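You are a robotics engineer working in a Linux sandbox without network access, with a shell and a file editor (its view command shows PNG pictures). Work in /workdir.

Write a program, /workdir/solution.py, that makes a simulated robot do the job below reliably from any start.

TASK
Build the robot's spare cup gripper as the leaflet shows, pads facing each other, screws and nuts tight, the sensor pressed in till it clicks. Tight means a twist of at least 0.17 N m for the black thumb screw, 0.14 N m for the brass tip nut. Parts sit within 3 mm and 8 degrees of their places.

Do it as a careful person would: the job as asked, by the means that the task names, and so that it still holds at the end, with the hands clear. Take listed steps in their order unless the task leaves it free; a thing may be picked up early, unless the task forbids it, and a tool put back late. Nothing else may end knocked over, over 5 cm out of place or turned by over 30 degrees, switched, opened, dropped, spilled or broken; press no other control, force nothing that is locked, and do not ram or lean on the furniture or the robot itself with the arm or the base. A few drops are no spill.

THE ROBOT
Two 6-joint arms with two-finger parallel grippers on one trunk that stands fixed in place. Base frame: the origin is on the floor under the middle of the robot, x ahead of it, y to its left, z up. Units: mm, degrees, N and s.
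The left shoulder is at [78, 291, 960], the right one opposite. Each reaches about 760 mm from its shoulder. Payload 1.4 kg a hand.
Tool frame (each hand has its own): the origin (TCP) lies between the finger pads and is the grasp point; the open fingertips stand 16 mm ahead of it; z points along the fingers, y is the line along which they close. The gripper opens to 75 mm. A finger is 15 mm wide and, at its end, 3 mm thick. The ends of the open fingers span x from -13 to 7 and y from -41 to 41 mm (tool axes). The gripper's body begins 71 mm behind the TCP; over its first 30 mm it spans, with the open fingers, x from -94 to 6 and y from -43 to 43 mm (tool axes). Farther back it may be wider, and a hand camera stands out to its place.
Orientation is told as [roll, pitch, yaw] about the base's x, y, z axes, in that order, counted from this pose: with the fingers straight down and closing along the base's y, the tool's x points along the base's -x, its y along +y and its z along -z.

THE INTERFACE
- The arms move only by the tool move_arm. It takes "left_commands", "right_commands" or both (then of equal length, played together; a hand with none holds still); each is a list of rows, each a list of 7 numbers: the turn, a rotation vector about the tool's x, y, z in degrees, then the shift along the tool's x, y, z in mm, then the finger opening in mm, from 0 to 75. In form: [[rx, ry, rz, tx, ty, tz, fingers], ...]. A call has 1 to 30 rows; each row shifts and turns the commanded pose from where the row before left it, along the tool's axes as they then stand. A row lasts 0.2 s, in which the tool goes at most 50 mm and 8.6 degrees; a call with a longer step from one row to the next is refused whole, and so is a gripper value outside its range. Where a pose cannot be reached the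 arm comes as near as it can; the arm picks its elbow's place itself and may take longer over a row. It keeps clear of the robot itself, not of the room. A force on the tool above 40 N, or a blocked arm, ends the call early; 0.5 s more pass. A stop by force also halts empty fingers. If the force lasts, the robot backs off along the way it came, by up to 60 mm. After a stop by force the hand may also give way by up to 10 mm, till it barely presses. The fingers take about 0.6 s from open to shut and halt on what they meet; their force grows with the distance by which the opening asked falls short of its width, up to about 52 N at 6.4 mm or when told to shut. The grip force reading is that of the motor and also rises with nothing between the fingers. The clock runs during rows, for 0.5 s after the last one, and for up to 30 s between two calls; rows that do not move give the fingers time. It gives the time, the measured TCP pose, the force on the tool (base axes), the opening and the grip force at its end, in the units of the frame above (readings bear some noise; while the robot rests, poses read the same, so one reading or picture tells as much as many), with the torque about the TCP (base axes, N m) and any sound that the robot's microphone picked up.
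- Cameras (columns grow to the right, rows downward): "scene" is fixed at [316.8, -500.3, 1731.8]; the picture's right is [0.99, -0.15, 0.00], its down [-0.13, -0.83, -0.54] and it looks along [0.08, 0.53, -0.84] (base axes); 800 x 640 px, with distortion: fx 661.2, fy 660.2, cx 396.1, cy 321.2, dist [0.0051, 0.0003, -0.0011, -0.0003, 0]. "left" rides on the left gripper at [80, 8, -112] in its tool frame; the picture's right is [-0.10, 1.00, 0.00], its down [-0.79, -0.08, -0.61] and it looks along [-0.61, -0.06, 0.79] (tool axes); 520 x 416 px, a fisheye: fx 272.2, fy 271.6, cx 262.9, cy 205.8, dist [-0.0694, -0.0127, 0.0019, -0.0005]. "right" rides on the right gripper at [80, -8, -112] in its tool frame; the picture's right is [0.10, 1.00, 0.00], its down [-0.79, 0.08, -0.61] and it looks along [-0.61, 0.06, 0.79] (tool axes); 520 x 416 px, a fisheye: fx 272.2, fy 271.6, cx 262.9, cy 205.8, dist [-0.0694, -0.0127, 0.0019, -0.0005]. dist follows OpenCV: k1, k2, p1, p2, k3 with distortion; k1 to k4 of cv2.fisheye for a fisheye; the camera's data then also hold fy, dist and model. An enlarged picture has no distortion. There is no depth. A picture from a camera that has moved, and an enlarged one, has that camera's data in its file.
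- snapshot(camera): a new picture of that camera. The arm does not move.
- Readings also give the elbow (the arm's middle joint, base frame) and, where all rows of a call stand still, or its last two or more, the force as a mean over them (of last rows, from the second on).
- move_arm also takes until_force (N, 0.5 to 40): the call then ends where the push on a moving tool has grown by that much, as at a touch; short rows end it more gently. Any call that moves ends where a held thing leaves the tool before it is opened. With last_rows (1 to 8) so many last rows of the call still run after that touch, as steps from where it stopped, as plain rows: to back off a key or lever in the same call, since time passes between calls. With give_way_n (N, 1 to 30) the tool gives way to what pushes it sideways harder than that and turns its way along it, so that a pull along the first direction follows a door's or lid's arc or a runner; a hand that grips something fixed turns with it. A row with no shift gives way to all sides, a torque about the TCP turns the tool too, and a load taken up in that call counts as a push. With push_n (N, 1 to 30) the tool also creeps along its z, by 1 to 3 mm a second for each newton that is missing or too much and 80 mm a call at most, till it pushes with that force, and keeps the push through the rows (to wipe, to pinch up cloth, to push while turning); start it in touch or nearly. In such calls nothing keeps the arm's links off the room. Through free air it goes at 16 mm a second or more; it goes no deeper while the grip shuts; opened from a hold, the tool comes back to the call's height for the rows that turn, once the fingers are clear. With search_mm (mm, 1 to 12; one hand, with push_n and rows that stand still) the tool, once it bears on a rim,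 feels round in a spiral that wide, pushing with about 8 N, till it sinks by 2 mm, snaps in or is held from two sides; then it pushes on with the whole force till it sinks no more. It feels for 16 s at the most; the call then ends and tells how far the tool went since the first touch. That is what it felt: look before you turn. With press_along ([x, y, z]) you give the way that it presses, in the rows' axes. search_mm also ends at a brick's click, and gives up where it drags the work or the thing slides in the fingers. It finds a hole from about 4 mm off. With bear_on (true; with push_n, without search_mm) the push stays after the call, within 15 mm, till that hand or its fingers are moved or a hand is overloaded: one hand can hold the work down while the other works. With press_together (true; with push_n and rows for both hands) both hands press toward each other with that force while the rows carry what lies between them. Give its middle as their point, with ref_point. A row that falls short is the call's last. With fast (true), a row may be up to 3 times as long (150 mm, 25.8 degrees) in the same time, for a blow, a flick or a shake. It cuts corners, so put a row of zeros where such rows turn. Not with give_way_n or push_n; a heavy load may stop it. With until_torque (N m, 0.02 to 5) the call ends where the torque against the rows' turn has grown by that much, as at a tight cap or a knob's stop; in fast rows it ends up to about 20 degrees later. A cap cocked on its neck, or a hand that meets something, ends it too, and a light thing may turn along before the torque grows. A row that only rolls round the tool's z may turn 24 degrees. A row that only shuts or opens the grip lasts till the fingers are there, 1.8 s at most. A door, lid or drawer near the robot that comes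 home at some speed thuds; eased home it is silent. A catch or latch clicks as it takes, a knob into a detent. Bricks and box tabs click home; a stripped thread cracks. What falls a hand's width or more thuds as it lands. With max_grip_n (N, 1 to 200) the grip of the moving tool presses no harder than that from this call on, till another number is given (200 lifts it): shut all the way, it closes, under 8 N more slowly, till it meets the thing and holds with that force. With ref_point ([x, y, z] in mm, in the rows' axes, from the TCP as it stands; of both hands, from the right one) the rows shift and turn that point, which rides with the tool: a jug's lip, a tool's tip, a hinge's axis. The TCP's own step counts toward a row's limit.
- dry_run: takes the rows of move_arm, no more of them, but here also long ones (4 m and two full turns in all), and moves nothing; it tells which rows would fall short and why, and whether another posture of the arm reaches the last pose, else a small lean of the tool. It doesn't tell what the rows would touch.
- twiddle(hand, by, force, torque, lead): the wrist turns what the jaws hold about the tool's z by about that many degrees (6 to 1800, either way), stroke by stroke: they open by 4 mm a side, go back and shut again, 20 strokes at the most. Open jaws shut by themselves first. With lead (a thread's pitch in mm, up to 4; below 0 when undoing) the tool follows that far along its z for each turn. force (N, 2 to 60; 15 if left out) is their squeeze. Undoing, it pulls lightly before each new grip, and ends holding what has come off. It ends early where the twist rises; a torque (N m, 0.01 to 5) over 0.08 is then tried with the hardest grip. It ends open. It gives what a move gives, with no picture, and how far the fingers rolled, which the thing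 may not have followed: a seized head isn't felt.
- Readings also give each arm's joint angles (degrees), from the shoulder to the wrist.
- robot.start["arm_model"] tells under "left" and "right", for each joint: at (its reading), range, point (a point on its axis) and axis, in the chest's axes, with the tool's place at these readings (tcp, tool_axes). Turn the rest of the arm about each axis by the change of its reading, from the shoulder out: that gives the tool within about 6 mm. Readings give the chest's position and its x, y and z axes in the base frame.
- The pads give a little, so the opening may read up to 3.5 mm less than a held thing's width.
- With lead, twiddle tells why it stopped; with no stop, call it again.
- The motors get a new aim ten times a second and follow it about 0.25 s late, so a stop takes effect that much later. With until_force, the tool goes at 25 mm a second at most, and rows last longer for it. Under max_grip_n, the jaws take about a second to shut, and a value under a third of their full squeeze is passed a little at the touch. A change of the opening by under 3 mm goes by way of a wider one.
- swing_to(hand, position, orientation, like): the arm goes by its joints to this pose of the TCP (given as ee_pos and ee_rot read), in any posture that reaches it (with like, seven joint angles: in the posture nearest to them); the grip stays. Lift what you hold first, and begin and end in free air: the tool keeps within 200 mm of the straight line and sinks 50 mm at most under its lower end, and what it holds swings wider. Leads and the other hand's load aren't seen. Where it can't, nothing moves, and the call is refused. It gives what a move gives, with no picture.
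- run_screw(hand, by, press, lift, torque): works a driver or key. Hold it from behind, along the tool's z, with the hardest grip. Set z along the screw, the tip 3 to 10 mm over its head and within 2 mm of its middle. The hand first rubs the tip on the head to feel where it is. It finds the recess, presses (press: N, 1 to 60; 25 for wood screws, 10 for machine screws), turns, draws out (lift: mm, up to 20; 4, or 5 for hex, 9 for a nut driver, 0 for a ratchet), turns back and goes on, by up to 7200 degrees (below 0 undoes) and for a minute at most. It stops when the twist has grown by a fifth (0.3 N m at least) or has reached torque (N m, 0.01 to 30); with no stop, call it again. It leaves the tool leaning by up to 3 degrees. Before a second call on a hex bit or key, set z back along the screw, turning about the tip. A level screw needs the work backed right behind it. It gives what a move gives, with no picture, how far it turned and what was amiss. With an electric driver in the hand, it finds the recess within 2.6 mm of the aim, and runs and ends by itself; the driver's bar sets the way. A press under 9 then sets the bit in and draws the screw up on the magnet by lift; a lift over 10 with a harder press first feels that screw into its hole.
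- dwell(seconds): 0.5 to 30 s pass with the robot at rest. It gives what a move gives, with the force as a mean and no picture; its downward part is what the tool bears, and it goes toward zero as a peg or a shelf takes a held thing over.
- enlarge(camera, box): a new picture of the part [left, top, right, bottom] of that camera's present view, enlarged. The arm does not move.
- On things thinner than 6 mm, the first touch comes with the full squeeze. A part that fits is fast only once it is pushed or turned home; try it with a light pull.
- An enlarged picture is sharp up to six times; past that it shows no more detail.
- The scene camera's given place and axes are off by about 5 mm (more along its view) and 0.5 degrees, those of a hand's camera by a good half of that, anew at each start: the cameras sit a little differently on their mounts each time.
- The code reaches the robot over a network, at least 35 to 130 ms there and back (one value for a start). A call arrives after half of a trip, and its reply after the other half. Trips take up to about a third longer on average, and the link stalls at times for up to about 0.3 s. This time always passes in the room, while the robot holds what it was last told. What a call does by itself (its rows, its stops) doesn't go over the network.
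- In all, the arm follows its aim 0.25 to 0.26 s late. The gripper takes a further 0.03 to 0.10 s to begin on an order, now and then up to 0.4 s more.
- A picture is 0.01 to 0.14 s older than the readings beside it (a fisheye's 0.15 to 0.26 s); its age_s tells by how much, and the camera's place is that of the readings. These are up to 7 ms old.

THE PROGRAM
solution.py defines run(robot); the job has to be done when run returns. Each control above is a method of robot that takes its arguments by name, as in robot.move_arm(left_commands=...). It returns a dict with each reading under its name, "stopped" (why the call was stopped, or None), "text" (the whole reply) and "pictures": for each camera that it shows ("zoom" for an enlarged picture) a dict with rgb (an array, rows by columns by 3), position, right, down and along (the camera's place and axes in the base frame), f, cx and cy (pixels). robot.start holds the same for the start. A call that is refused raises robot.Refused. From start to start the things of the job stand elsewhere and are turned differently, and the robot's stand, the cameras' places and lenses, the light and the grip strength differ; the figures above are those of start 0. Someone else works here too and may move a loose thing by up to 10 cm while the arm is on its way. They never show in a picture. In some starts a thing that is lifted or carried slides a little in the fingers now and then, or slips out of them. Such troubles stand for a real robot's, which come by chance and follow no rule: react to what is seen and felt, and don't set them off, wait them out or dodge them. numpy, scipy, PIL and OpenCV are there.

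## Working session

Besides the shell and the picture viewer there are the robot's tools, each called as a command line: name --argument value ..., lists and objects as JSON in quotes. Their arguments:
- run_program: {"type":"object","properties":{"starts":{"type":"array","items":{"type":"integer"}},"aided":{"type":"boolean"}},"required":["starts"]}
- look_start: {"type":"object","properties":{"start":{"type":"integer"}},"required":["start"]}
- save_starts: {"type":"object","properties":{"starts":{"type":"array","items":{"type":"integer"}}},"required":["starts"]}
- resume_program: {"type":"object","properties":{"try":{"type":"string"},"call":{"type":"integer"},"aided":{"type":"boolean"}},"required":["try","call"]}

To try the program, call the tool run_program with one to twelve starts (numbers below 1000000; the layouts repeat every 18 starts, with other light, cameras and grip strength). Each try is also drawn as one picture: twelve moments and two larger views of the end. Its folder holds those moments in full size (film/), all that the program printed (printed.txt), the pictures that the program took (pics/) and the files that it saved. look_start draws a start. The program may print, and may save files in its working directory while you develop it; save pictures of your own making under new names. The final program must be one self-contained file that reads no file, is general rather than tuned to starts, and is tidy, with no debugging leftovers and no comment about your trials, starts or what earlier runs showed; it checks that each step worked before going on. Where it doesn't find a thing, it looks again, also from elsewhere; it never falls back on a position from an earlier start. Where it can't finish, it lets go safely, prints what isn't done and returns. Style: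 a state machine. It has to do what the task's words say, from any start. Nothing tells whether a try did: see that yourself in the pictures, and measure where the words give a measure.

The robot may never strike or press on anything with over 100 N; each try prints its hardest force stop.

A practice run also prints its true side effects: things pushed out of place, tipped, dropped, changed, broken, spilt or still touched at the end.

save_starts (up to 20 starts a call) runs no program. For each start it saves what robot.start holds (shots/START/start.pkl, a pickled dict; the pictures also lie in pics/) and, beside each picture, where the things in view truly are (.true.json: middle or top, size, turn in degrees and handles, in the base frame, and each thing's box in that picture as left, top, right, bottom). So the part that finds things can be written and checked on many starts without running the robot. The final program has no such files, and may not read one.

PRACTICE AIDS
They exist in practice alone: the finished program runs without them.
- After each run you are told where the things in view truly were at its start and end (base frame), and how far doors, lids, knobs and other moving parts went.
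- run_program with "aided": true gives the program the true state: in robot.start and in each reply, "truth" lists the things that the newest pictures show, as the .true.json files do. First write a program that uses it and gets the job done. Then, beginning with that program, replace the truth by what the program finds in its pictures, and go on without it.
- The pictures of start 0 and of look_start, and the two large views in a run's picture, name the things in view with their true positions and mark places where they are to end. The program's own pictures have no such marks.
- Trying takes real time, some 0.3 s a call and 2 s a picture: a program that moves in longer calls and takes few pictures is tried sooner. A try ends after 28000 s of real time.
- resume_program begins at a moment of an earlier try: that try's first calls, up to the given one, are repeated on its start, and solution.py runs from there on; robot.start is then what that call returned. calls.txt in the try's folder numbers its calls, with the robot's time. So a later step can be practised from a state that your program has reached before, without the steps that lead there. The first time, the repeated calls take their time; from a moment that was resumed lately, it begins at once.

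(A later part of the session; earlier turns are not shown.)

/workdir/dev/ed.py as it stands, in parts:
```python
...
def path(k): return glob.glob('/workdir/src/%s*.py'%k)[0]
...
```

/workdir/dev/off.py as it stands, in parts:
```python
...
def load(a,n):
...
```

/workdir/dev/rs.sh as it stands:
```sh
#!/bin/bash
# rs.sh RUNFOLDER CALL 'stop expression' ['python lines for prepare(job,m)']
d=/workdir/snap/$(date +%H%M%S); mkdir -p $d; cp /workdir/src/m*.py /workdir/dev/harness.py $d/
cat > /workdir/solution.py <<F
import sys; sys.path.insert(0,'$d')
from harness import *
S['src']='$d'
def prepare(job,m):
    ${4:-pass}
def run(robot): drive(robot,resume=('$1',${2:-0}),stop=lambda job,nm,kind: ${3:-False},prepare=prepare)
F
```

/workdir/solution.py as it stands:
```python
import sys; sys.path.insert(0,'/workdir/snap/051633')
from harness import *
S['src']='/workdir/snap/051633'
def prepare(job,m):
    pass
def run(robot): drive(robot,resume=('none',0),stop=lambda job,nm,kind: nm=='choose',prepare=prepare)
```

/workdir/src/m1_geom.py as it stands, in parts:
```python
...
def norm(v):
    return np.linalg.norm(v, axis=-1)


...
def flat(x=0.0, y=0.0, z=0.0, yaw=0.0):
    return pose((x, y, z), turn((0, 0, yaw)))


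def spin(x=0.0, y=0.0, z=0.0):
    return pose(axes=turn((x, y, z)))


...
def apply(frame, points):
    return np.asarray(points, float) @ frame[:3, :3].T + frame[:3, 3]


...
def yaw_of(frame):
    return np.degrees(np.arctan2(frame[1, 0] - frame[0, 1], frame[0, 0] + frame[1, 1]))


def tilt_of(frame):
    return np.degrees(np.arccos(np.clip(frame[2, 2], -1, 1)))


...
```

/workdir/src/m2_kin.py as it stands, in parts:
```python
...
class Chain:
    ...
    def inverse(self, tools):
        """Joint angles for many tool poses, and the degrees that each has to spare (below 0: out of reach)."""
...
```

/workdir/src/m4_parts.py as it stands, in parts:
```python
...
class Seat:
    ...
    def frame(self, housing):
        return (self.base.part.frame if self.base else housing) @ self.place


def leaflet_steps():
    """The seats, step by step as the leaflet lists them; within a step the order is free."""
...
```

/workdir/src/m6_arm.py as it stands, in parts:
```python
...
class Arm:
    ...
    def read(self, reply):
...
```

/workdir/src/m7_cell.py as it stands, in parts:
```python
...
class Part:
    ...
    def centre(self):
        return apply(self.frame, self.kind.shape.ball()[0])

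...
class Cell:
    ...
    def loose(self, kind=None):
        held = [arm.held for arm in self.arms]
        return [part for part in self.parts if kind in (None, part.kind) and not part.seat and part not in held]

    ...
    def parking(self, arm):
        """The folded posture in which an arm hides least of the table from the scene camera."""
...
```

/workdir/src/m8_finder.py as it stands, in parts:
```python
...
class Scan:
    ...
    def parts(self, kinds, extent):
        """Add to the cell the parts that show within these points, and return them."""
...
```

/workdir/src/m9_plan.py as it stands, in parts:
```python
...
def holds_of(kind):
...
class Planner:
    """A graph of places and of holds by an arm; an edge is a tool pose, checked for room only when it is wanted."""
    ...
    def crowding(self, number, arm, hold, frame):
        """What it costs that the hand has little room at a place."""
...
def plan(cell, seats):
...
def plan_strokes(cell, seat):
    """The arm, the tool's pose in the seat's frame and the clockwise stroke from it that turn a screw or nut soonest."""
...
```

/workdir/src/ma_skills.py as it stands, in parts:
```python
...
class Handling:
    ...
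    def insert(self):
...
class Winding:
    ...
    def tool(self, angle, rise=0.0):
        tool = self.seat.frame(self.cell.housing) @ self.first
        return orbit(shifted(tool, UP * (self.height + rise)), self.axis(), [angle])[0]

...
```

```bash
cd /workdir
ls dev/found_*; ls runs/011_start100; cat > dev/lay.py <<'E'
"""cell(layout): a cell with everything found, for offline planning."""
import off,pickle,numpy as np
from off import m
CK={0:108,1:109,5:113,7:115,8:116,11:119,12:120,13:121,16:124}
EM={2:92,3:93,4:94,6:96,9:99,10:100,14:104,15:105,17:107}
def cell(l):
    if l in CK:
        c=off.load('031s%d'%CK[l],10000)[0].cell
        if l==11:
            p=c.loose(m.PINION)[0]; p.frame=m.flat(595,160,740,0)
        return c
    from emu import Emu
    st=EM[l]; R=Emu('011_start%d'%st); c=m.Cell(R)
    c.housing=R.d['housing']; c.eye=R.d['eye']; c.fixtures['housing']=m.HOUSING,c.housing
    F=pickle.load(open('/workdir/dev/found_%d.pkl'%st,'rb'))
    for n,s in dict(board=m.BOARD.shape,leaflet=m.LEAFLET,cradle=m.CRADLE).items(): c.fixtures[n]=s,F['fixtures'][n]
    K={k.name:k for k in m.KINDS}; c.parts=[m.Part(K[n],f,1) for n,f in F['parts']]
    for a in c.arms: a.parked=c.parking(a)
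    return c
E
cat > dev/t_plan.py <<'E'
import sys,time,lay,numpy as np
from off import m
from mb_job import *
for l in map(int,sys.argv[1:]):
    cell=lay.cell(l); out=[]; T=time.process_time()
    for stp in leaflet_steps():
        for _ in range(7):
            seats=[s for s in stp if not s.part]
            if not seats: break
            t=time.process_time(); mv=plan(cell,seats) if cell.loose(seats[0].kind) else None
            if mv is None:
                out.append('NONE '+seats[0].kind.name+str(len(cell.loose(seats[0].kind)))); s=seats[0]
                if cell.loose(s.kind): cell.parts.remove(cell.loose(s.kind)[0])
                s.part=Part(s.kind,s.frame(cell.housing),1); s.part.seat=s; cell.parts.append(s.part)
            else:
                q=[mv.arm.chain.inverse(f@mv.hold.tool)[0][0] for f in (mv.start,mv.end)]
                ln=[int(np.sign(-(f@mv.hold.tool)[2,0])*(180-tilt_of(f@mv.hold.tool))) for f in (mv.start,mv.end)]
                dt=time.process_time()-t
                out.append('%s%s %s c%.1f %d/%d e%d/%d%s'%('' if mv.seat else '*',mv.part.kind.name.split()[-1],mv.arm.side[0],mv.cost,*ln,q[0][2],q[1][2],' %.0fs'%dt if dt>3 else ''))
                mv.part.frame=mv.end; s=mv.seat; cell.working=mv.arm
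                if s: s.part=mv.part; mv.part.seat=s; mv.part.frame=s.frame(cell.housing)
            if s and s.kind in THREADED:
                r=plan_strokes(cell,s); out.append('NOSTROKE' if r is None else '[%s %d %d]'%(r[0].side[0],180-tilt_of(r[2]),r[3]))
    print('==',l,cell.housing[:2,3].round(),round(yaw_of(cell.housing)),'cpu %.0f'%(time.process_time()-T),'; '.join(out),flush=True)
E
export OMP_NUM_THREADS=1; (python dev/t_plan.py 0 1 2 3 4 5 6 7 8 > /tmp/p1.txt 2>&1 &  python dev/t_plan.py 9 11 12 13 14 15 16 17 10 > /tmp/p2.txt 2>&1; wait); cat /tmp/p1.txt /tmp/p2.txt
```

```text
dev/found_104.pkl
dev/found_105.pkl
dev/found_107.pkl
dev/found_92.pkl
dev/found_93.pkl
dev/found_94.pkl
dev/found_96.pkl
dev/found_99.pkl
calls.txt
film
film.png
fits.pkl
log.txt
pics
printed.txt
solution.py
== 0 [476. 151.] 90 cpu 12 pinion l c2.2 19/19 e65/94; rack l c0.6 20/19 e82/70; rack l c2.0 29/30 e56/107; dowel l c0.8 0/0 e76/76; dowel l c1.2 0/0 e65/73; cover l c1.4 9/10 e117/78; screw l c0.6 20/19 e66/100; [l 40 110]; screw l c1.2 20/19 e57/74; [l 10 80]; sensor l c2.7 20/19 e49/93; *finger r c5.5 29/30 e79/74; finger l c1.4 19/19 e60/80; *finger r c7.1 39/40 e67/60; finger l c1.3 -19/-19 e130/86; *pad r c5.5 20/20 e92/70; pad l c1.5 20/20 e60/84; pad r c7.6 50/50 e51/65; plate l c1.6 -9/-10 e94/81; plate l c2.4 20/19 e124/77; *nut r c4.1 9/10 e80/82; nut l c1.1 10/10 e98/73; [l 10 210]; nut r c4.4 40/40 e92/70; [l 10 160]
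== 1 [480. 198.] 90 cpu 15 pinion l c1.2 9/10 e89/83; rack l c0.2 0/0 e116/78; rack l c1.2 19/20 e56/85; dowel l c0.7 0/0 e86/75; dowel l c0.8 0/0 e76/73; cover l c1.3 10/10 e125/82; screw l c0.2 0/0 e102/84; [l 40 100]; screw l c1.5 30/30 e64/97; [l 10 80]; *sensor r c4.2 19/19 e111/75; sensor l c0.5 10/10 e111/81; finger l c1.5 19/20 e100/95; *finger r c4.6 20/19 e74/72; finger l c1.0 19/20 e112/86; *pad r c4.8 20/20 e82/72; pad l c0.8 10/10 e111/82; *pad r c4.9 19/20 e110/75; pad l c0.9 10/10 e112/75; plate l c1.8 9/10 e68/76; *plate r c5.9 30/29 e63/90; plate l c1.6 -10/-10 e86/78; nut l c1.4 20/20 e78/91; [l 9 210]; nut l c3.8 30/30 e50/86; [l 10 210]
== 2 [ 474. -106.] 90 cpu 11 pinion r c3.7 10/10 e46/72; rack l c1.5 40/40 e71/73; *rack l c4.8 29/30 e64/107; rack r c0.8 30/30 e77/83; dowel r c0.8 0/0 e106/89; dowel r c2.9 -29/-30 e87/73; NONE cover1; screw r c0.8 30/30 e74/112; [r 0 80]; NONE thumb screw1; [l 40 110]; sensor r c0.7 10/10 e74/70; finger r c1.2 19/19 e78/71; finger r c1.3 30/30 e139/84; pad r c1.7 -19/-19 e61/87; pad r c6.5 -20/-19 e40/83; plate r c2.1 9/10 e75/70; *plate l c6.3 29/30 e76/102; plate r c2.7 20/20 e110/68; nut r c1.2 -10/-10 e116/79; [r 10 210]; nut r c1.8 20/20 e83/67; [r 29 130]
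== 3 [555.  23.] 45 cpu 15 pinion r c7.9 30/30 e58/49; rack l c1.3 40/40 e74/81; NONE jaw rack1; dowel l c2.0 30/30 e120/75; dowel l c4.3 50/50 e137/63; NONE cover1; screw r c0.7 19/19 e98/74; [r 30 90]; screw l c2.0 50/50 e126/77; NOSTROKE; sensor l c2.2 40/40 e86/82; *finger r c5.2 0/0 e92/75; finger l c1.8 40/40 e111/81; *finger l c7.3 50/50 e73/89; finger l c2.6 40/40 e88/67; pad r c3.1 30/30 e90/61; pad r c5.4 50/50 e103/68; plate r c5.0 30/30 e92/67; NONE tip plate0; nut r c3.0 29/30 e99/66; [r 30 100]; *nut r c6.0 0/0 e91/122; nut l c3.0 40/40 e82/65; NOSTROKE
== 4 [484. 201.] 90 cpu 12 pinion l c7.8 29/30 e76/106; rack l c4.5 19/19 e52/77; *rack l c7.2 30/30 e59/95; rack l c0.5 -10/-10 e69/80; dowel l c1.0 -9/-10 e79/77; dowel l c1.1 -9/-10 e76/77; cover l c2.3 0/0 e59/84; screw l c0.3 -9/-10 e86/81; [l 40 100]; screw r c8.2 40/40 e50/72; [l 10 80]; *sensor r c5.5 -20/-19 e58/67; sensor l c0.9 0/0 e82/75; finger l c1.2 -19/-19 e99/84; finger l c1.8 10/10 e121/79; *pad r c6.0 -20/-19 e84/59; pad l c0.8 -10/-10 e93/84; NONE pad1; plate l c2.4 -19/-19 e106/78; *plate r c9.2 30/30 e59/55; plate l c1.8 -10/-10 e120/76; nut l c1.2 -9/-10 e78/78; [l 9 210]; *nut r c5.3 -19/-19 e65/78; nut l c1.6 -10/-10 e78/74; [l 10 200]
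== 5 [476.  98.] 90 cpu 16 pinion l c1.4 9/10 e101/70; rack l c0.4 20/20 e73/88; rack l c4.5 39/40 e50/96; dowel l c1.3 0/0 e62/74; dowel r c2.0 -19/-20 e82/67; cover l c1.6 20/20 e126/77; screw l c0.3 0/0 e99/85; [l 30 110]; screw r c1.1 20/20 e96/65; [r 20 60]; sensor r c3.5 30/30 e92/56; *finger r c4.3 0/0 e85/78; finger l c0.9 20/20 e98/88; finger r c4.6 40/40 e53/75; pad r c3.8 40/40 e156/65; *pad r c5.8 30/30 e64/78; pad l c0.9 10/10 e115/73; plate l c1.6 -10/-10 e95/80; *plate r c6.7 -19/-19 e88/95; plate l c2.9 20/20 e96/66; nut r c2.8 29/30 e143/66; [l 30 120]; *nut r c5.4 30/30 e61/87; nut l c1.3 -10/-10 e95/78; [l 10 210]
== 6 [483.  98.] 90 cpu 14 pinion l c2.9 9/10 e95/67; rack l c0.5 -9/-10 e132/80; rack l c4.9 19/19 e89/56; dowel l c1.4 -9/-10 e70/80; dowel r c2.3 -19/-20 e82/64; cover l c4.2 0/0 e99/74; screw l c0.4 -10/-10 e97/85; [l 30 110]; screw l c8.1 30/30 e52/74; [r 30 60]; sensor l c3.2 9/10 e55/65; finger r c5.5 39/40 e76/73; *finger r c5.5 19/19 e71/75; finger l c1.0 -19/-19 e100/84; *pad r c6.1 19/20 e133/76; pad l c1.2 -20/-20 e118/86; pad l c12.2 40/40 e57/79; plate l c2.6 0/0 e93/72; plate l c8.6 19/19 e54/54; *nut r c4.6 -9/-10 e71/75; nut l c1.4 -10/-10 e80/76; [l 10 210]; NONE tip nut0; [l 30 110]
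== 7 [478.   2.] 90 cpu 9 pinion l c2.3 20/19 e105/68; rack l c0.5 20/19 e99/71; rack r c3.7 29/30 e47/85; dowel r c0.9 0/0 e118/75; dowel l c2.7 30/30 e72/84; cover l c2.9 30/30 e128/69; screw r c0.5 19/19 e85/83; [r 19 70]; screw r c3.7 39/40 e69/68; [l 30 120]; sensor r c1.5 20/19 e108/64; finger r c3.5 40/40 e93/70; finger l c6.7 50/50 e54/76; pad r c1.9 29/30 e118/69; *pad r c5.4 10/10 e86/107; pad l c1.6 20/20 e77/63; plate l c3.3 19/19 e129/59; *plate r c9.0 0/0 e40/98; plate r c2.8 20/20 e118/66; nut r c1.7 19/19 e78/68; [r 30 120]; nut r c3.6 30/30 e80/59; [l 30 140]
== 8 [479. 210.] 91 cpu 16 pinion l c1.4 9/10 e132/84; rack l c0.3 9/10 e80/70; rack l c3.1 40/40 e67/122; dowel l c0.7 0/0 e77/75; dowel l c0.8 0/0 e76/75; cover l c1.3 9/10 e115/83; screw l c2.4 30/30 e52/114; [l 40 100]; screw r c3.1 40/40 e86/71; [l 10 80]; sensor l c0.5 10/10 e78/82; finger l c0.8 10/10 e123/81; finger l c2.1 20/19 e54/88; pad l c0.7 0/0 e108/81; *pad r c5.5 30/30 e67/82; pad l c0.8 10/10 e114/77; *plate l c5.4 30/30 e138/148; plate l c1.3 10/10 e126/78; NONE tip plate1; nut l c1.5 20/19 e70/92; [l 9 210]; *nut r c4.5 20/19 e98/81; nut l c1.4 19/19 e121/82; [l 10 220]
== 9 [541. 153.] 90 cpu 11 pinion l c3.5 19/19 e96/73; rack l c3.5 29/30 e64/73; rack l c7.5 49/50 e63/115; dowel r c2.5 40/40 e122/72; dowel l c4.0 -30/-30 e50/72; cover l c9.6 40/40 e105/63; screw r c1.8 40/40 e146/65; [l 40 30]; *screw r c8.1 50/-23 e76/90; screw l c1.5 31/-40 e108/78; [l 40 90]; sensor l c2.8 20/19 e75/70; *finger r c7.4 40/40 e77/61; finger l c2.7 19/19 e79/71; *finger r c11.0 50/50 e43/107; finger r c3.8 59/59 e116/66; pad l c3.8 -9/-10 e113/59; *pad r c11.9 39/-50 e94/77; pad l c6.7 40/40 e126/60; plate l c6.0 -20/-20 e75/51; NONE tip plate1; nut r c3.6 49/50 e135/68; [l 30 110]; *nut r c6.6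 40/40 e60/88; nut l c2.4 -30/-30 e75/75; [l 30 120]
== 11 [472.  -4.] 90 cpu 10 pinion l c3.7 19/19 e50/68; rack l c1.0 20/19 e102/65; rack l c3.1 39/40 e119/69; dowel r c0.9 0/0 e115/79; dowel l c2.9 29/30 e64/85; cover l c2.7 30/30 e131/70; screw r c0.3 0/0 e124/73; [r 20 80]; screw r c3.3 39/40 e108/72; [l 30 120]; sensor r c1.3 20/19 e69/69; finger r c1.7 20/19 e57/74; NONE finger1; pad r c3.5 40/40 e122/70; NONE pad1; plate r c2.5 20/20 e119/70; *plate l c5.6 0/0 e99/80; plate l c2.6 20/20 e103/68; nut r c1.5 19/19 e89/72; [r 30 140]; nut r c3.2 29/30 e121/64; [l 30 140]
== 12 [479.  89.] 90 cpu 16 pinion l c1.6 10/10 e76/67; rack l c0.4 20/19 e77/86; rack l c1.1 19/19 e90/63; dowel l c1.5 -9/-10 e62/80; dowel r c2.0 -19/-20 e85/69; cover l c1.7 20/19 e132/74; screw r c1.0 20/19 e88/66; [r 20 60]; *screw r c7.9 30/-39 e93/89; screw l c1.3 29/-40 e114/87; [l 30 110]; sensor l c1.0 20/19 e108/83; finger r c3.3 40/40 e124/76; *finger r c4.4 10/10 e75/88; finger l c0.9 19/19 e99/86; *pad r c4.7 0/0 e109/81; pad l c1.0 20/20 e101/77; NONE pad1; plate l c4.4 29/30 e90/77; NONE tip plate1; nut r c2.7 30/30 e71/67; [l 30 110]; *nut r c6.0 30/30 e52/88; nut l c1.3 -10/-10 e93/76; [l 10 210]
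== 13 [489. 103.] 90 cpu 14 pinion l c1.9 9/10 e109/66; rack l c0.8 10/10 e73/68; rack l c1.6 29/30 e91/66; dowel l c2.0 -10/-10 e59/78; dowel r c2.4 29/30 e137/83; cover l c1.8 20/20 e123/73; screw l c0.3 0/0 e97/81; [l 29 110]; screw r c1.2 29/30 e75/73; [r 39 50]; sensor l c1.2 19/20 e65/82; *finger r c5.1 29/30 e70/98; finger l c0.9 19/20 e104/85; finger r c5.5 40/40 e72/63; *pad r c5.9 -29/-30 e61/79; pad l c1.0 20/20 e103/75; NONE pad1; plate l c1.6 -9/-10 e116/75; NONE tip plate1; nut r c3.4 30/30 e116/59; [l 30 110]; *nut r c5.9 -19/-19 e51/75; nut l c1.4 20/20 e98/81; [l 9 210]
== 14 [309. 435.] 135 cpu 10 pinion l c0.9 0/0 e81/116; rack l c0.1 0/0 e107/105; rack l c0.1 0/0 e76/113; dowel l c0.5 0/0 e106/114; dowel l c0.7 0/0 e119/122; cover l c1.0 0/0 e126/122; screw l c1.2 20/20 e63/122; [l 10 130]; screw l c3.5 29/30 e49/148; [l 10 120]; sensor l c1.3 -10/-10 e64/104; finger l c0.6 9/10 e81/116; finger l c2.8 -9/-10 e141/103; pad l c1.6 20/19 e68/122; pad l c3.2 30/30 e57/124; plate l c1.3 0/0 e146/110; plate l c1.6 0/0 e58/108; nut l c0.7 0/0 e77/100; [l 10 230]; nut l c4.9 40/40 e67/148; [l 0 230]
== 15 [493. 146.] 91 cpu 16 pinion l c2.9 20/20 e53/90; rack l c0.9 30/30 e68/102; *rack l c4.7 40/40 e68/123; rack l c0.5 19/20 e100/71; dowel l c0.9 0/0 e75/75; dowel l c1.4 -9/-10 e73/68; cover l c1.7 20/20 e116/77; screw l c0.3 0/0 e122/80; [l 39 110]; screw l c0.8 30/30 e143/83; [l 9 70]; NONE sensor1; *finger r c4.7 -9/-10 e70/71; finger l c0.9 20/20 e110/88; *finger r c5.7 -20/-19 e54/73; finger l c1.0 19/20 e110/73; pad l c2.6 40/40 e57/81; NONE pad1; plate l c1.6 9/10 e118/68; *plate r c9.7 30/30 e54/67; plate l c2.6 20/20 e98/70; *nut r c4.6 -10/-10 e75/74; nut l c1.3 -10/-10 e77/76; [l 9 210]; *nut r c6.5 -29/-30 e59/73; nut l c1.6 19/20 e112/69; [l 29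 130]
== 16 [549.  10.] 45 cpu 15 pinion l c4.7 30/30 e87/63; rack l c8.5 50/50 e42/95; NONE jaw rack1; dowel r c1.8 -19/-19 e84/69; dowel l c7.8 50/50 e136/65; NONE cover1; screw r c2.9 39/40 e70/108; [r 30 90]; NONE thumb screw1; NOSTROKE; sensor r c3.7 30/30 e88/56; finger r c1.5 29/30 e121/74; *finger r c7.9 19/19 e110/82; finger l c4.2 40/40 e112/68; pad r c1.9 29/30 e99/67; pad r c6.1 50/50 e71/73; *plate l c7.2 0/0 e88/92; plate r c4.4 30/30 e83/72; NONE tip plate1; nut r c2.4 30/30 e138/71; [r 30 110]; nut l c4.7 40/40 e141/65; NOSTROKE
== 17 [527. 148.] 90 cpu 16 pinion l c3.5 9/10 e85/55; rack l c0.6 19/19 e67/76; rack l c1.0 30/30 e141/76; dowel l c2.3 -20/-20 e61/76; dowel r c2.4 40/40 e111/77; cover l c3.7 29/30 e112/66; screw l c1.2 30/30 e67/92; [l 40 100]; screw r c1.7 40/40 e66/71; [l 40 30]; sensor l c3.2 40/40 e68/107; finger l c1.7 30/30 e134/78; NONE finger1; *pad r c5.6 30/30 e76/83; pad l c1.4 -20/-20 e89/69; *pad r c6.2 20/20 e80/69; pad l c2.2 -19/-19 e87/64; plate l c2.4 20/19 e79/73; plate l c3.9 -19/-19 e103/59; nut r c3.4 49/50 e81/74; [l 30 130]; *nut r c7.6 40/40 e44/101; nut l c1.5 19/19 e109/71; [l 29 140]
Traceback (most recent call last):
  File "/workdir/dev/t_plan.py", line 5, in <module>
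    cell=lay.cell(l); out=[]; T=time.process_time()
  File "/workdir/dev/lay.py", line 13, in cell
    st=EM[l]; R=Emu('011_start%d'%st); c=m.Cell(R)
                ~~~^^^^^^^^^^^^^^^^^^
  File "/workdir/dev/emu.py", line 7, in __init__
    s.d=d=pickle.load(open(f'/workdir/runs/{run}/data.pkl','rb')); s.start=dict(d['start']); s.start.update(d['last']); s.n=0; s.log=[]
                      ~~~~^^^^^^^^^^^^^^^^^^^^^^^^^^^^^^^^^^^^^^
FileNotFoundError: [Errno 2] No such file or directory: '/workdir/runs/011_start100/data.pkl'
```

```bash
cd /workdir; python - <<'E'
p='dev/t_plan.py'; s=open(p).read()
s=s.replace("for l in map","""def why(cell,seats):
    if not cell.loose(seats[0].kind): return ''
    P=Planner(cell,seats[0].kind,seats); E=np.vstack(P.edges); o=[]
    for n in range(P.ends):
        e=E[E[:,0]==n]; e=e[np.argsort(e[:,3])][:400]; ok=[x for x in e if P.crowding(n,cell.arms[int(x[1])%2],P.holds[int(x[1])//2],P.places[n]@P.kind.alike[int(x[2])])<99]
        d={(cell.arms[int(x[1])%2].side[0],round(yaw_of(P.holds[int(x[1])//2].tool@spin(y=180)) if 0 else P.holds[int(x[1])//2].width),int(round(np.sign(-(t:=P.places[n]@P.kind.alike[int(x[2])]@P.holds[int(x[1])//2].tool)[2,0])*(180-tilt_of(t)),-1))) for x in ok}
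        o.append('\\n    %s %s yaw %d tilt %d edges %d ok %s'%('part' if n<len(P.parts) else 'seat',P.places[n][:3,3].round(),yaw_of(P.places[n]),tilt_of(P.places[n]),len(e),sorted(d)))
    return ''.join(o)
for l in map""").replace("str(len(cell.loose(seats[0].kind))))","str(len(cell.loose(seats[0].kind)))+why(cell,seats))").replace("'; '.join(out)","'; '.join(o for o in out if os.environ.get('ALL') or 'NO' in o or '*' in o or ('c' in o and float(o.split(' c')[1].split()[0])>7))").replace("import sys,","import os,sys,")
open(p,'w').write(s)
E
export OMP_NUM_THREADS=1; (python dev/t_plan.py 2 3 4 8 9 11 > /tmp/p1.txt 2>&1 &  python dev/t_plan.py 12 13 15 16 17 > /tmp/p2.txt 2>&1; wait); cat /tmp/p1.txt /tmp/p2.txt | sed -E "s/\*[^;]*;//g; s/[',]//g"; python - <<'E'
import sys; sys.path.insert(0,'dev')
import lay
c=lay.cell(0); ch=c.arms[0].chain
print(ch.limits, ch.base, ch.upper_length, ch.fore_length, ch.wrist_length, ch.wrist_in_tool, ch.shoulder_out, ch.fore_rise, c.arms[1].chain.limits)
E
```

```text
== 2 [ 474. -106.] 90 cpu 15  NONE cover1
    part [340. 136. 758.] yaw -57 tilt 179 edges 400 ok [(l 56 -10) (l 56 0) (l 56 10) (l 56 20) (l 56 30) (l 56 40) (l 56 50) (r 56 20) (r 56 30) (r 56 40) (r 56 50)]
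    seat [ 474. -106.  816.] yaw 89 tilt 0 edges 400 ok [(l 56 40) (l 56 50) (l 56 60) (l 56 70) (r 56 -50) (r 56 -40) (r 56 -10) (r 56 0) (r 56 10) (r 56 20) (r 56 30) (r 56 40) (r 56 50) (r 56 60) (r 56 70)]; NONE thumb screw1
    part [ 509. -421.  776.] yaw 49 tilt 179 edges 156 ok [(r 24 -20) (r 24 -10) (r 24 40)]
    seat [475.  -4. 802.] yaw -90 tilt 0 edges 323 ok [(l 24 -70) (l 24 -60) (l 24 -50) (l 24 -40) (l 24 -30) (l 24 -20) (l 24 -10) (l 24 0) (l 24 20) (l 24 30) (l 24 40) (l 24 50) (l 24 60) (l 24 70) (r 24 -70) (r 24 -60) (r 24 -50) (r 24 -40) (r 24 -30) (r 24 -20) (r 24 -10) (r 24 0) (r 24 20) (r 24 30) (r 24 40) (r 24 50) (r 24 60) (r 24 70)]; *plate l c6.3 29/30 e76/102
== 3 [555.  23.] 45 cpu 16 pinion r c7.9 30/30 e58/49; NONE jaw rack1
    part [715.  86. 740.] yaw -63 tilt 0 edges 0 ok []
    seat [596.  64. 800.] yaw -135 tilt 0 edges 15 ok [(l 12 30) (l 12 40) (l 12 50) (l 12 60) (l 12 70) (r 12 50) (r 12 60)]; NONE cover1
    part [684. 330. 752.] yaw 37 tilt 0 edges 40 ok [(l 56 40) (l 56 50)]
    seat [555.  23. 816.] yaw 44 tilt 0 edges 100 ok [(r 56 40) (r 56 50) (r 56 60)]; NOSTROKE;   NONE tip plate0;  NOSTROKE
== 4 [484. 201.] 90 cpu 19 pinion l c7.8 29/30 e76/106;  screw r c8.2 40/40 e50/72;   NONE pad1
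    part [600.  54. 740.] yaw 166 tilt 0 edges 20 ok []
    seat [484. 161. 829.] yaw 90 tilt 0 edges 108 ok [(l 32 -30) (l 32 -20) (l 32 -10) (l 32 0) (l 32 10) (l 32 20) (l 32 30) (l 32 40) (l 32 50) (l 32 60) (r 32 60) (r 32 70)];  *nut r c5.3 -19/-19 e65/78
== 8 [479. 210.] 91 cpu 19   NONE tip plate1
    part [578.  47. 740.] yaw 120 tilt 0 edges 2 ok []
    seat [480. 152. 874.] yaw 90 tilt 0 edges 116 ok [(l 24 -30) (l 24 -20) (l 24 -10) (l 24 0) (l 24 10) (l 24 20) (l 24 30) (l 30 10) (l 30 20)]; *nut r c4.5 20/19 e98/81
== 9 [541. 153.] 90 cpu 17 rack l c7.5 49/50 e63/115; cover l c9.6 40/40 e105/63;     NONE tip plate1
    part [625. -43. 740.] yaw -80 tilt 0 edges 0 ok []
    seat [541. 211. 874.] yaw -90 tilt 0 edges 40 ok [(l 24 -30) (l 24 -20) (l 30 20)]; *nut r c6.6 40/40 e60/88
== 11 [472.  -4.] 90 cpu 13 NONE finger1
    part [583. -50. 740.] yaw -52 tilt 0 edges 34 ok []
    seat [471.  54. 818.] yaw -89 tilt 0 edges 147 ok [(l 24 -60) (l 24 -50) (l 24 -40) (l 24 -30) (l 24 20) (l 24 30) (l 24 40) (l 24 50) (l 24 60) (l 24 70) (l 27 20) (l 27 30) (l 27 40) (l 27 50) (l 27 60) (l 27 70) (r 24 40) (r 24 50) (r 27 30) (r 27 40) (r 27 50) (r 27 60) (r 27 70)]; NONE pad1
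    part [ 558. -139.  740.] yaw -37 tilt 0 edges 32 ok []
    seat [472. -45. 829.] yaw 90 tilt 0 edges 87 ok [(l 32 30) (l 32 40) (l 32 50) (l 32 60) (r 32 -60) (r 32 -50) (r 32 -40) (r 32 -30) (r 32 10) (r 32 20) (r 32 30) (r 32 40) (r 32 50) (r 32 60) (r 32 70)]; *plate l c5.6 0/0 e99/80
== 12 [479.  89.] 90 cpu 16    NONE pad1
    part [563. -27. 740.] yaw -72 tilt 0 edges 12 ok []
    seat [479.  49. 829.] yaw 89 tilt 0 edges 92 ok [(l 32 -30) (l 32 -20) (l 32 10) (l 32 20) (l 32 30) (l 32 40) (l 32 50) (l 32 60) (r 32 30) (r 32 40) (r 32 50) (r 32 60) (r 32 70)]; NONE tip plate1
    part [635. -76. 740.] yaw 110 tilt 0 edges 0 ok []
    seat [479.  31. 874.] yaw 89 tilt 0 edges 102 ok [(l 24 -30) (l 24 20) (l 24 30) (l 30 20) (r 24 30)]; *nut r c6.0 30/30 e52/88
== 13 [489. 103.] 90 cpu 17   NONE pad1
    part [ 596. -170.  740.] yaw 107 tilt 0 edges 0 ok []
    seat [489.  62. 829.] yaw 90 tilt 0 edges 96 ok [(l 32 -30) (l 32 -20) (l 32 -10) (l 32 20) (l 32 30) (l 32 40) (l 32 50) (l 32 60) (r 32 40) (r 32 50) (r 32 60) (r 32 70)]; NONE tip plate1
    part [628. 144. 740.] yaw -96 tilt 0 edges 2 ok []
    seat [489.  45. 874.] yaw 90 tilt 0 edges 104 ok [(l 24 -30) (l 24 -20) (l 24 20) (l 24 30) (l 30 20)]; *nut r c5.9 -19/-19 e51/75
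== 15 [493. 146.] 91 cpu 25  NONE sensor1
    part [389.  62. 759.] yaw -122 tilt 179 edges 310 ok [(l 22 -30) (l 22 -20) (l 22 -10) (l 22 0) (l 22 10) (l 22 20) (l 22 30) (l 22 40) (r 22 -30) (r 22 -20) (r 22 -10) (r 22 0) (r 22 10) (r 22 20) (r 22 30) (r 22 40)]
    seat [493. 146. 811.] yaw 90 tilt 0 edges 330 ok [(l 22 -10) (l 22 0) (l 22 10) (l 22 20) (l 22 30) (l 22 40) (l 22 50) (l 22 60) (l 22 70) (r 22 40) (r 22 50) (r 22 60) (r 22 70)];   NONE pad1
    part [630.  81. 740.] yaw -104 tilt 0 edges 0 ok []
    seat [493. 106. 829.] yaw 90 tilt 0 edges 103 ok [(l 32 -30) (l 32 -20) (l 32 -10) (l 32 0) (l 32 10) (l 32 20) (l 32 30) (l 32 40) (l 32 50) (l 32 60) (r 32 50) (r 32 60) (r 32 70)];   *nut r c6.5 -29/-30 e59/73
== 16 [549.  10.] 45 cpu 20 rack l c8.5 50/50 e42/95; NONE jaw rack1
    part [716. -70. 740.] yaw 63 tilt 0 edges 0 ok []
    seat [590.  51. 800.] yaw -135 tilt 0 edges 15 ok [(l 12 30) (l 12 40) (l 12 50) (l 12 60) (l 12 70) (r 12 50) (r 12 60)]; dowel l c7.8 50/50 e136/65; NONE cover1
    part [671. 274. 751.] yaw 45 tilt 0 edges 32 ok [(l 56 40) (l 56 50)]
    seat [549.  10. 816.] yaw 44 tilt 0 edges 104 ok [(r 56 40) (r 56 50) (r 56 60) (r 56 70)]; NONE thumb screw1
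    part [696.  84. 739.] yaw 0 tilt 0 edges 8 ok []
    seat [621.  82. 802.] yaw -135 tilt 0 edges 86 ok [(l 24 40) (l 24 50) (l 24 60) (l 24 70)]; NOSTROKE;   NONE tip plate1
    part [398. -11. 740.] yaw -84 tilt 0 edges 58 ok [(l 24 0) (l 24 10) (l 24 20) (l 24 30) (l 30 20) (l 30 30) (r 24 -10) (r 24 0) (r 24 10) (r 24 20) (r 24 30) (r 30 20) (r 30 30)]
    seat [590.  51. 874.] yaw -135 tilt 0 edges 28 ok []; NOSTROKE
== 17 [527. 148.] 90 cpu 17 NONE finger1
    part [613. 112. 740.] yaw -147 tilt 0 edges 39 ok []
    seat [527. 206. 818.] yaw -89 tilt 0 edges 78 ok [(l 24 -60) (l 24 -50) (l 24 -40) (l 24 -30) (l 24 -20) (l 24 -10) (l 24 20) (l 24 30) (l 24 40) (l 24 50) (l 24 60) (l 27 10) (l 27 20) (l 27 30) (l 27 40) (l 27 50) (l 27 60) (l 27 70)];   *nut r c7.6 40/40 e44/101
[[-148.  173.]
 [ -88.  118.]
 [   2.  175.]
 [ -88.   88.]
 [   2.  178.]
 [-118.  118.]] [ 60.  299.9 960. ] 263.95806485121835 252.2411742757315 74.00689158788327 [ -44.04   -0.04 -166.35] 20.000930655281337 0.2403918273451463 [[-148.  173.]
 [ -88.  118.]
 [   2.  175.]
 [ -88.   88.]
 [   2.  178.]
 [-118.  118.]]
```

```bash
cd /workdir; OMP_NUM_THREADS=1 python - <<'E'
import sys; sys.path.insert(0,'dev')
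import lay
from mb_job import *
for k in KINDS: print(k.name,len(holds_of(k)),[(round(tilt_of(r)),round(t)) for r,t in k.rests])
for l,p in((11,(583,-50)),(17,(613,112)),(11,(558,-139)),(4,(600,54)),(16,(696,84)),(2,(509,-421))):
    c=lay.cell(l); print(l,[(q.kind.name,(q.centre()[:2]-p).round()) for q in c.parts if 5<norm(q.centre()[:2]-p)<130],'leaflet',apply(inv(c.fixtures['leaflet'][1]),(*p,740)).round(),'housing',apply(inv(c.housing),(*p,740)).round())
E
```

```text
pinion 576 [(0, 62), (90, 21)]
jaw rack 288 [(0, 30), (94, 26), (100, 55), (94, 28)]
dowel 144 [(0, 9), (90, 30)]
cover 864 [(0, 84), (180, 84)]
thumb screw 72 [(0, 6), (180, 47), (69, 17)]
sensor 72 [(0, 22), (180, 52), (90, 17), (38, 14)]
finger 864 [(0, 24), (180, 22), (90, 43), (90, 47), (90, 47), (90, 40)]
pad 216 [(0, 17), (90, 44), (90, 67)]
tip plate 288 [(0, 69), (90, 15), (90, 21), (90, 18)]
tip nut 108 [(0, 47), (180, 60), (90, 17), (57, 11)]
11 [('pad', array([-26., -89.]))] leaflet [-214.   63.   -3.] housing [ -46. -111.  -70.]
17 [('tip nut', array([  6., -94.])), ('thumb screw', array([  8., 123.]))] leaflet [107. 108.  -1.] housing [-37. -86. -70.]
11 [('finger', array([   1., -128.])), ('finger', array([28., 86.])), ('tip nut', array([-36., -71.])), ('thumb screw', array([-60., -10.]))] leaflet [-306.   67.   -3.] housing [-135.  -86.  -70.]
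4 [('tip plate', array([-21., -85.]))] leaflet [-160.   71.    0.] housing [-148. -116.  -70.]
16 [('jaw rack', array([18., 96.])), ('jaw rack', array([  32., -120.]))] leaflet [207. 188.   1.] housing [157. -51. -70.]
2 [('finger', array([21., 15.])), ('tip nut', array([  8., -49.])), ('sensor', array([ 15., 109.]))] leaflet [-235.  138.    1.] housing [-315.  -37.  -70.]
```

```bash
cd /workdir; python dev/mont.py view/m.png 2 800 shots/11/pics/000_scene.png shots/16/pics/000_scene.png 2>&1 | tail -1; cat dev/mont.py
```

```text
import sys,cv2,numpy as np
def mont(ims,cols,out,size=None,labels=None):
    h=max(i.shape[0] for i in ims); w=max(i.shape[1] for i in ims)
    if size: h=w=size
    rows=(len(ims)+cols-1)//cols
    M=np.zeros((rows*h,cols*w,3),np.uint8)
    for k,i in enumerate(ims):
        if size:
            s=size/max(i.shape[:2]); i=cv2.resize(i,None,fx=s,fy=s,interpolation=cv2.INTER_AREA if s<1 else cv2.INTER_CUBIC)[:size,:size]
        i=i.copy()
        if labels: cv2.putText(i,str(labels[k]),(4,14),0,0.45,(0,255,255),1,cv2.LINE_AA)
        M[k//cols*h:k//cols*h+i.shape[0],k%cols*w:k%cols*w+i.shape[1]]=i
    cv2.imwrite(out,M)
if __name__=='__main__':
    fs=sys.argv[4:]
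    mont([cv2.imread(f) for f in fs],int(sys.argv[2]),sys.argv[1],int(sys.argv[3]),[f.split('/')[-1][:-4] for f in fs])
```

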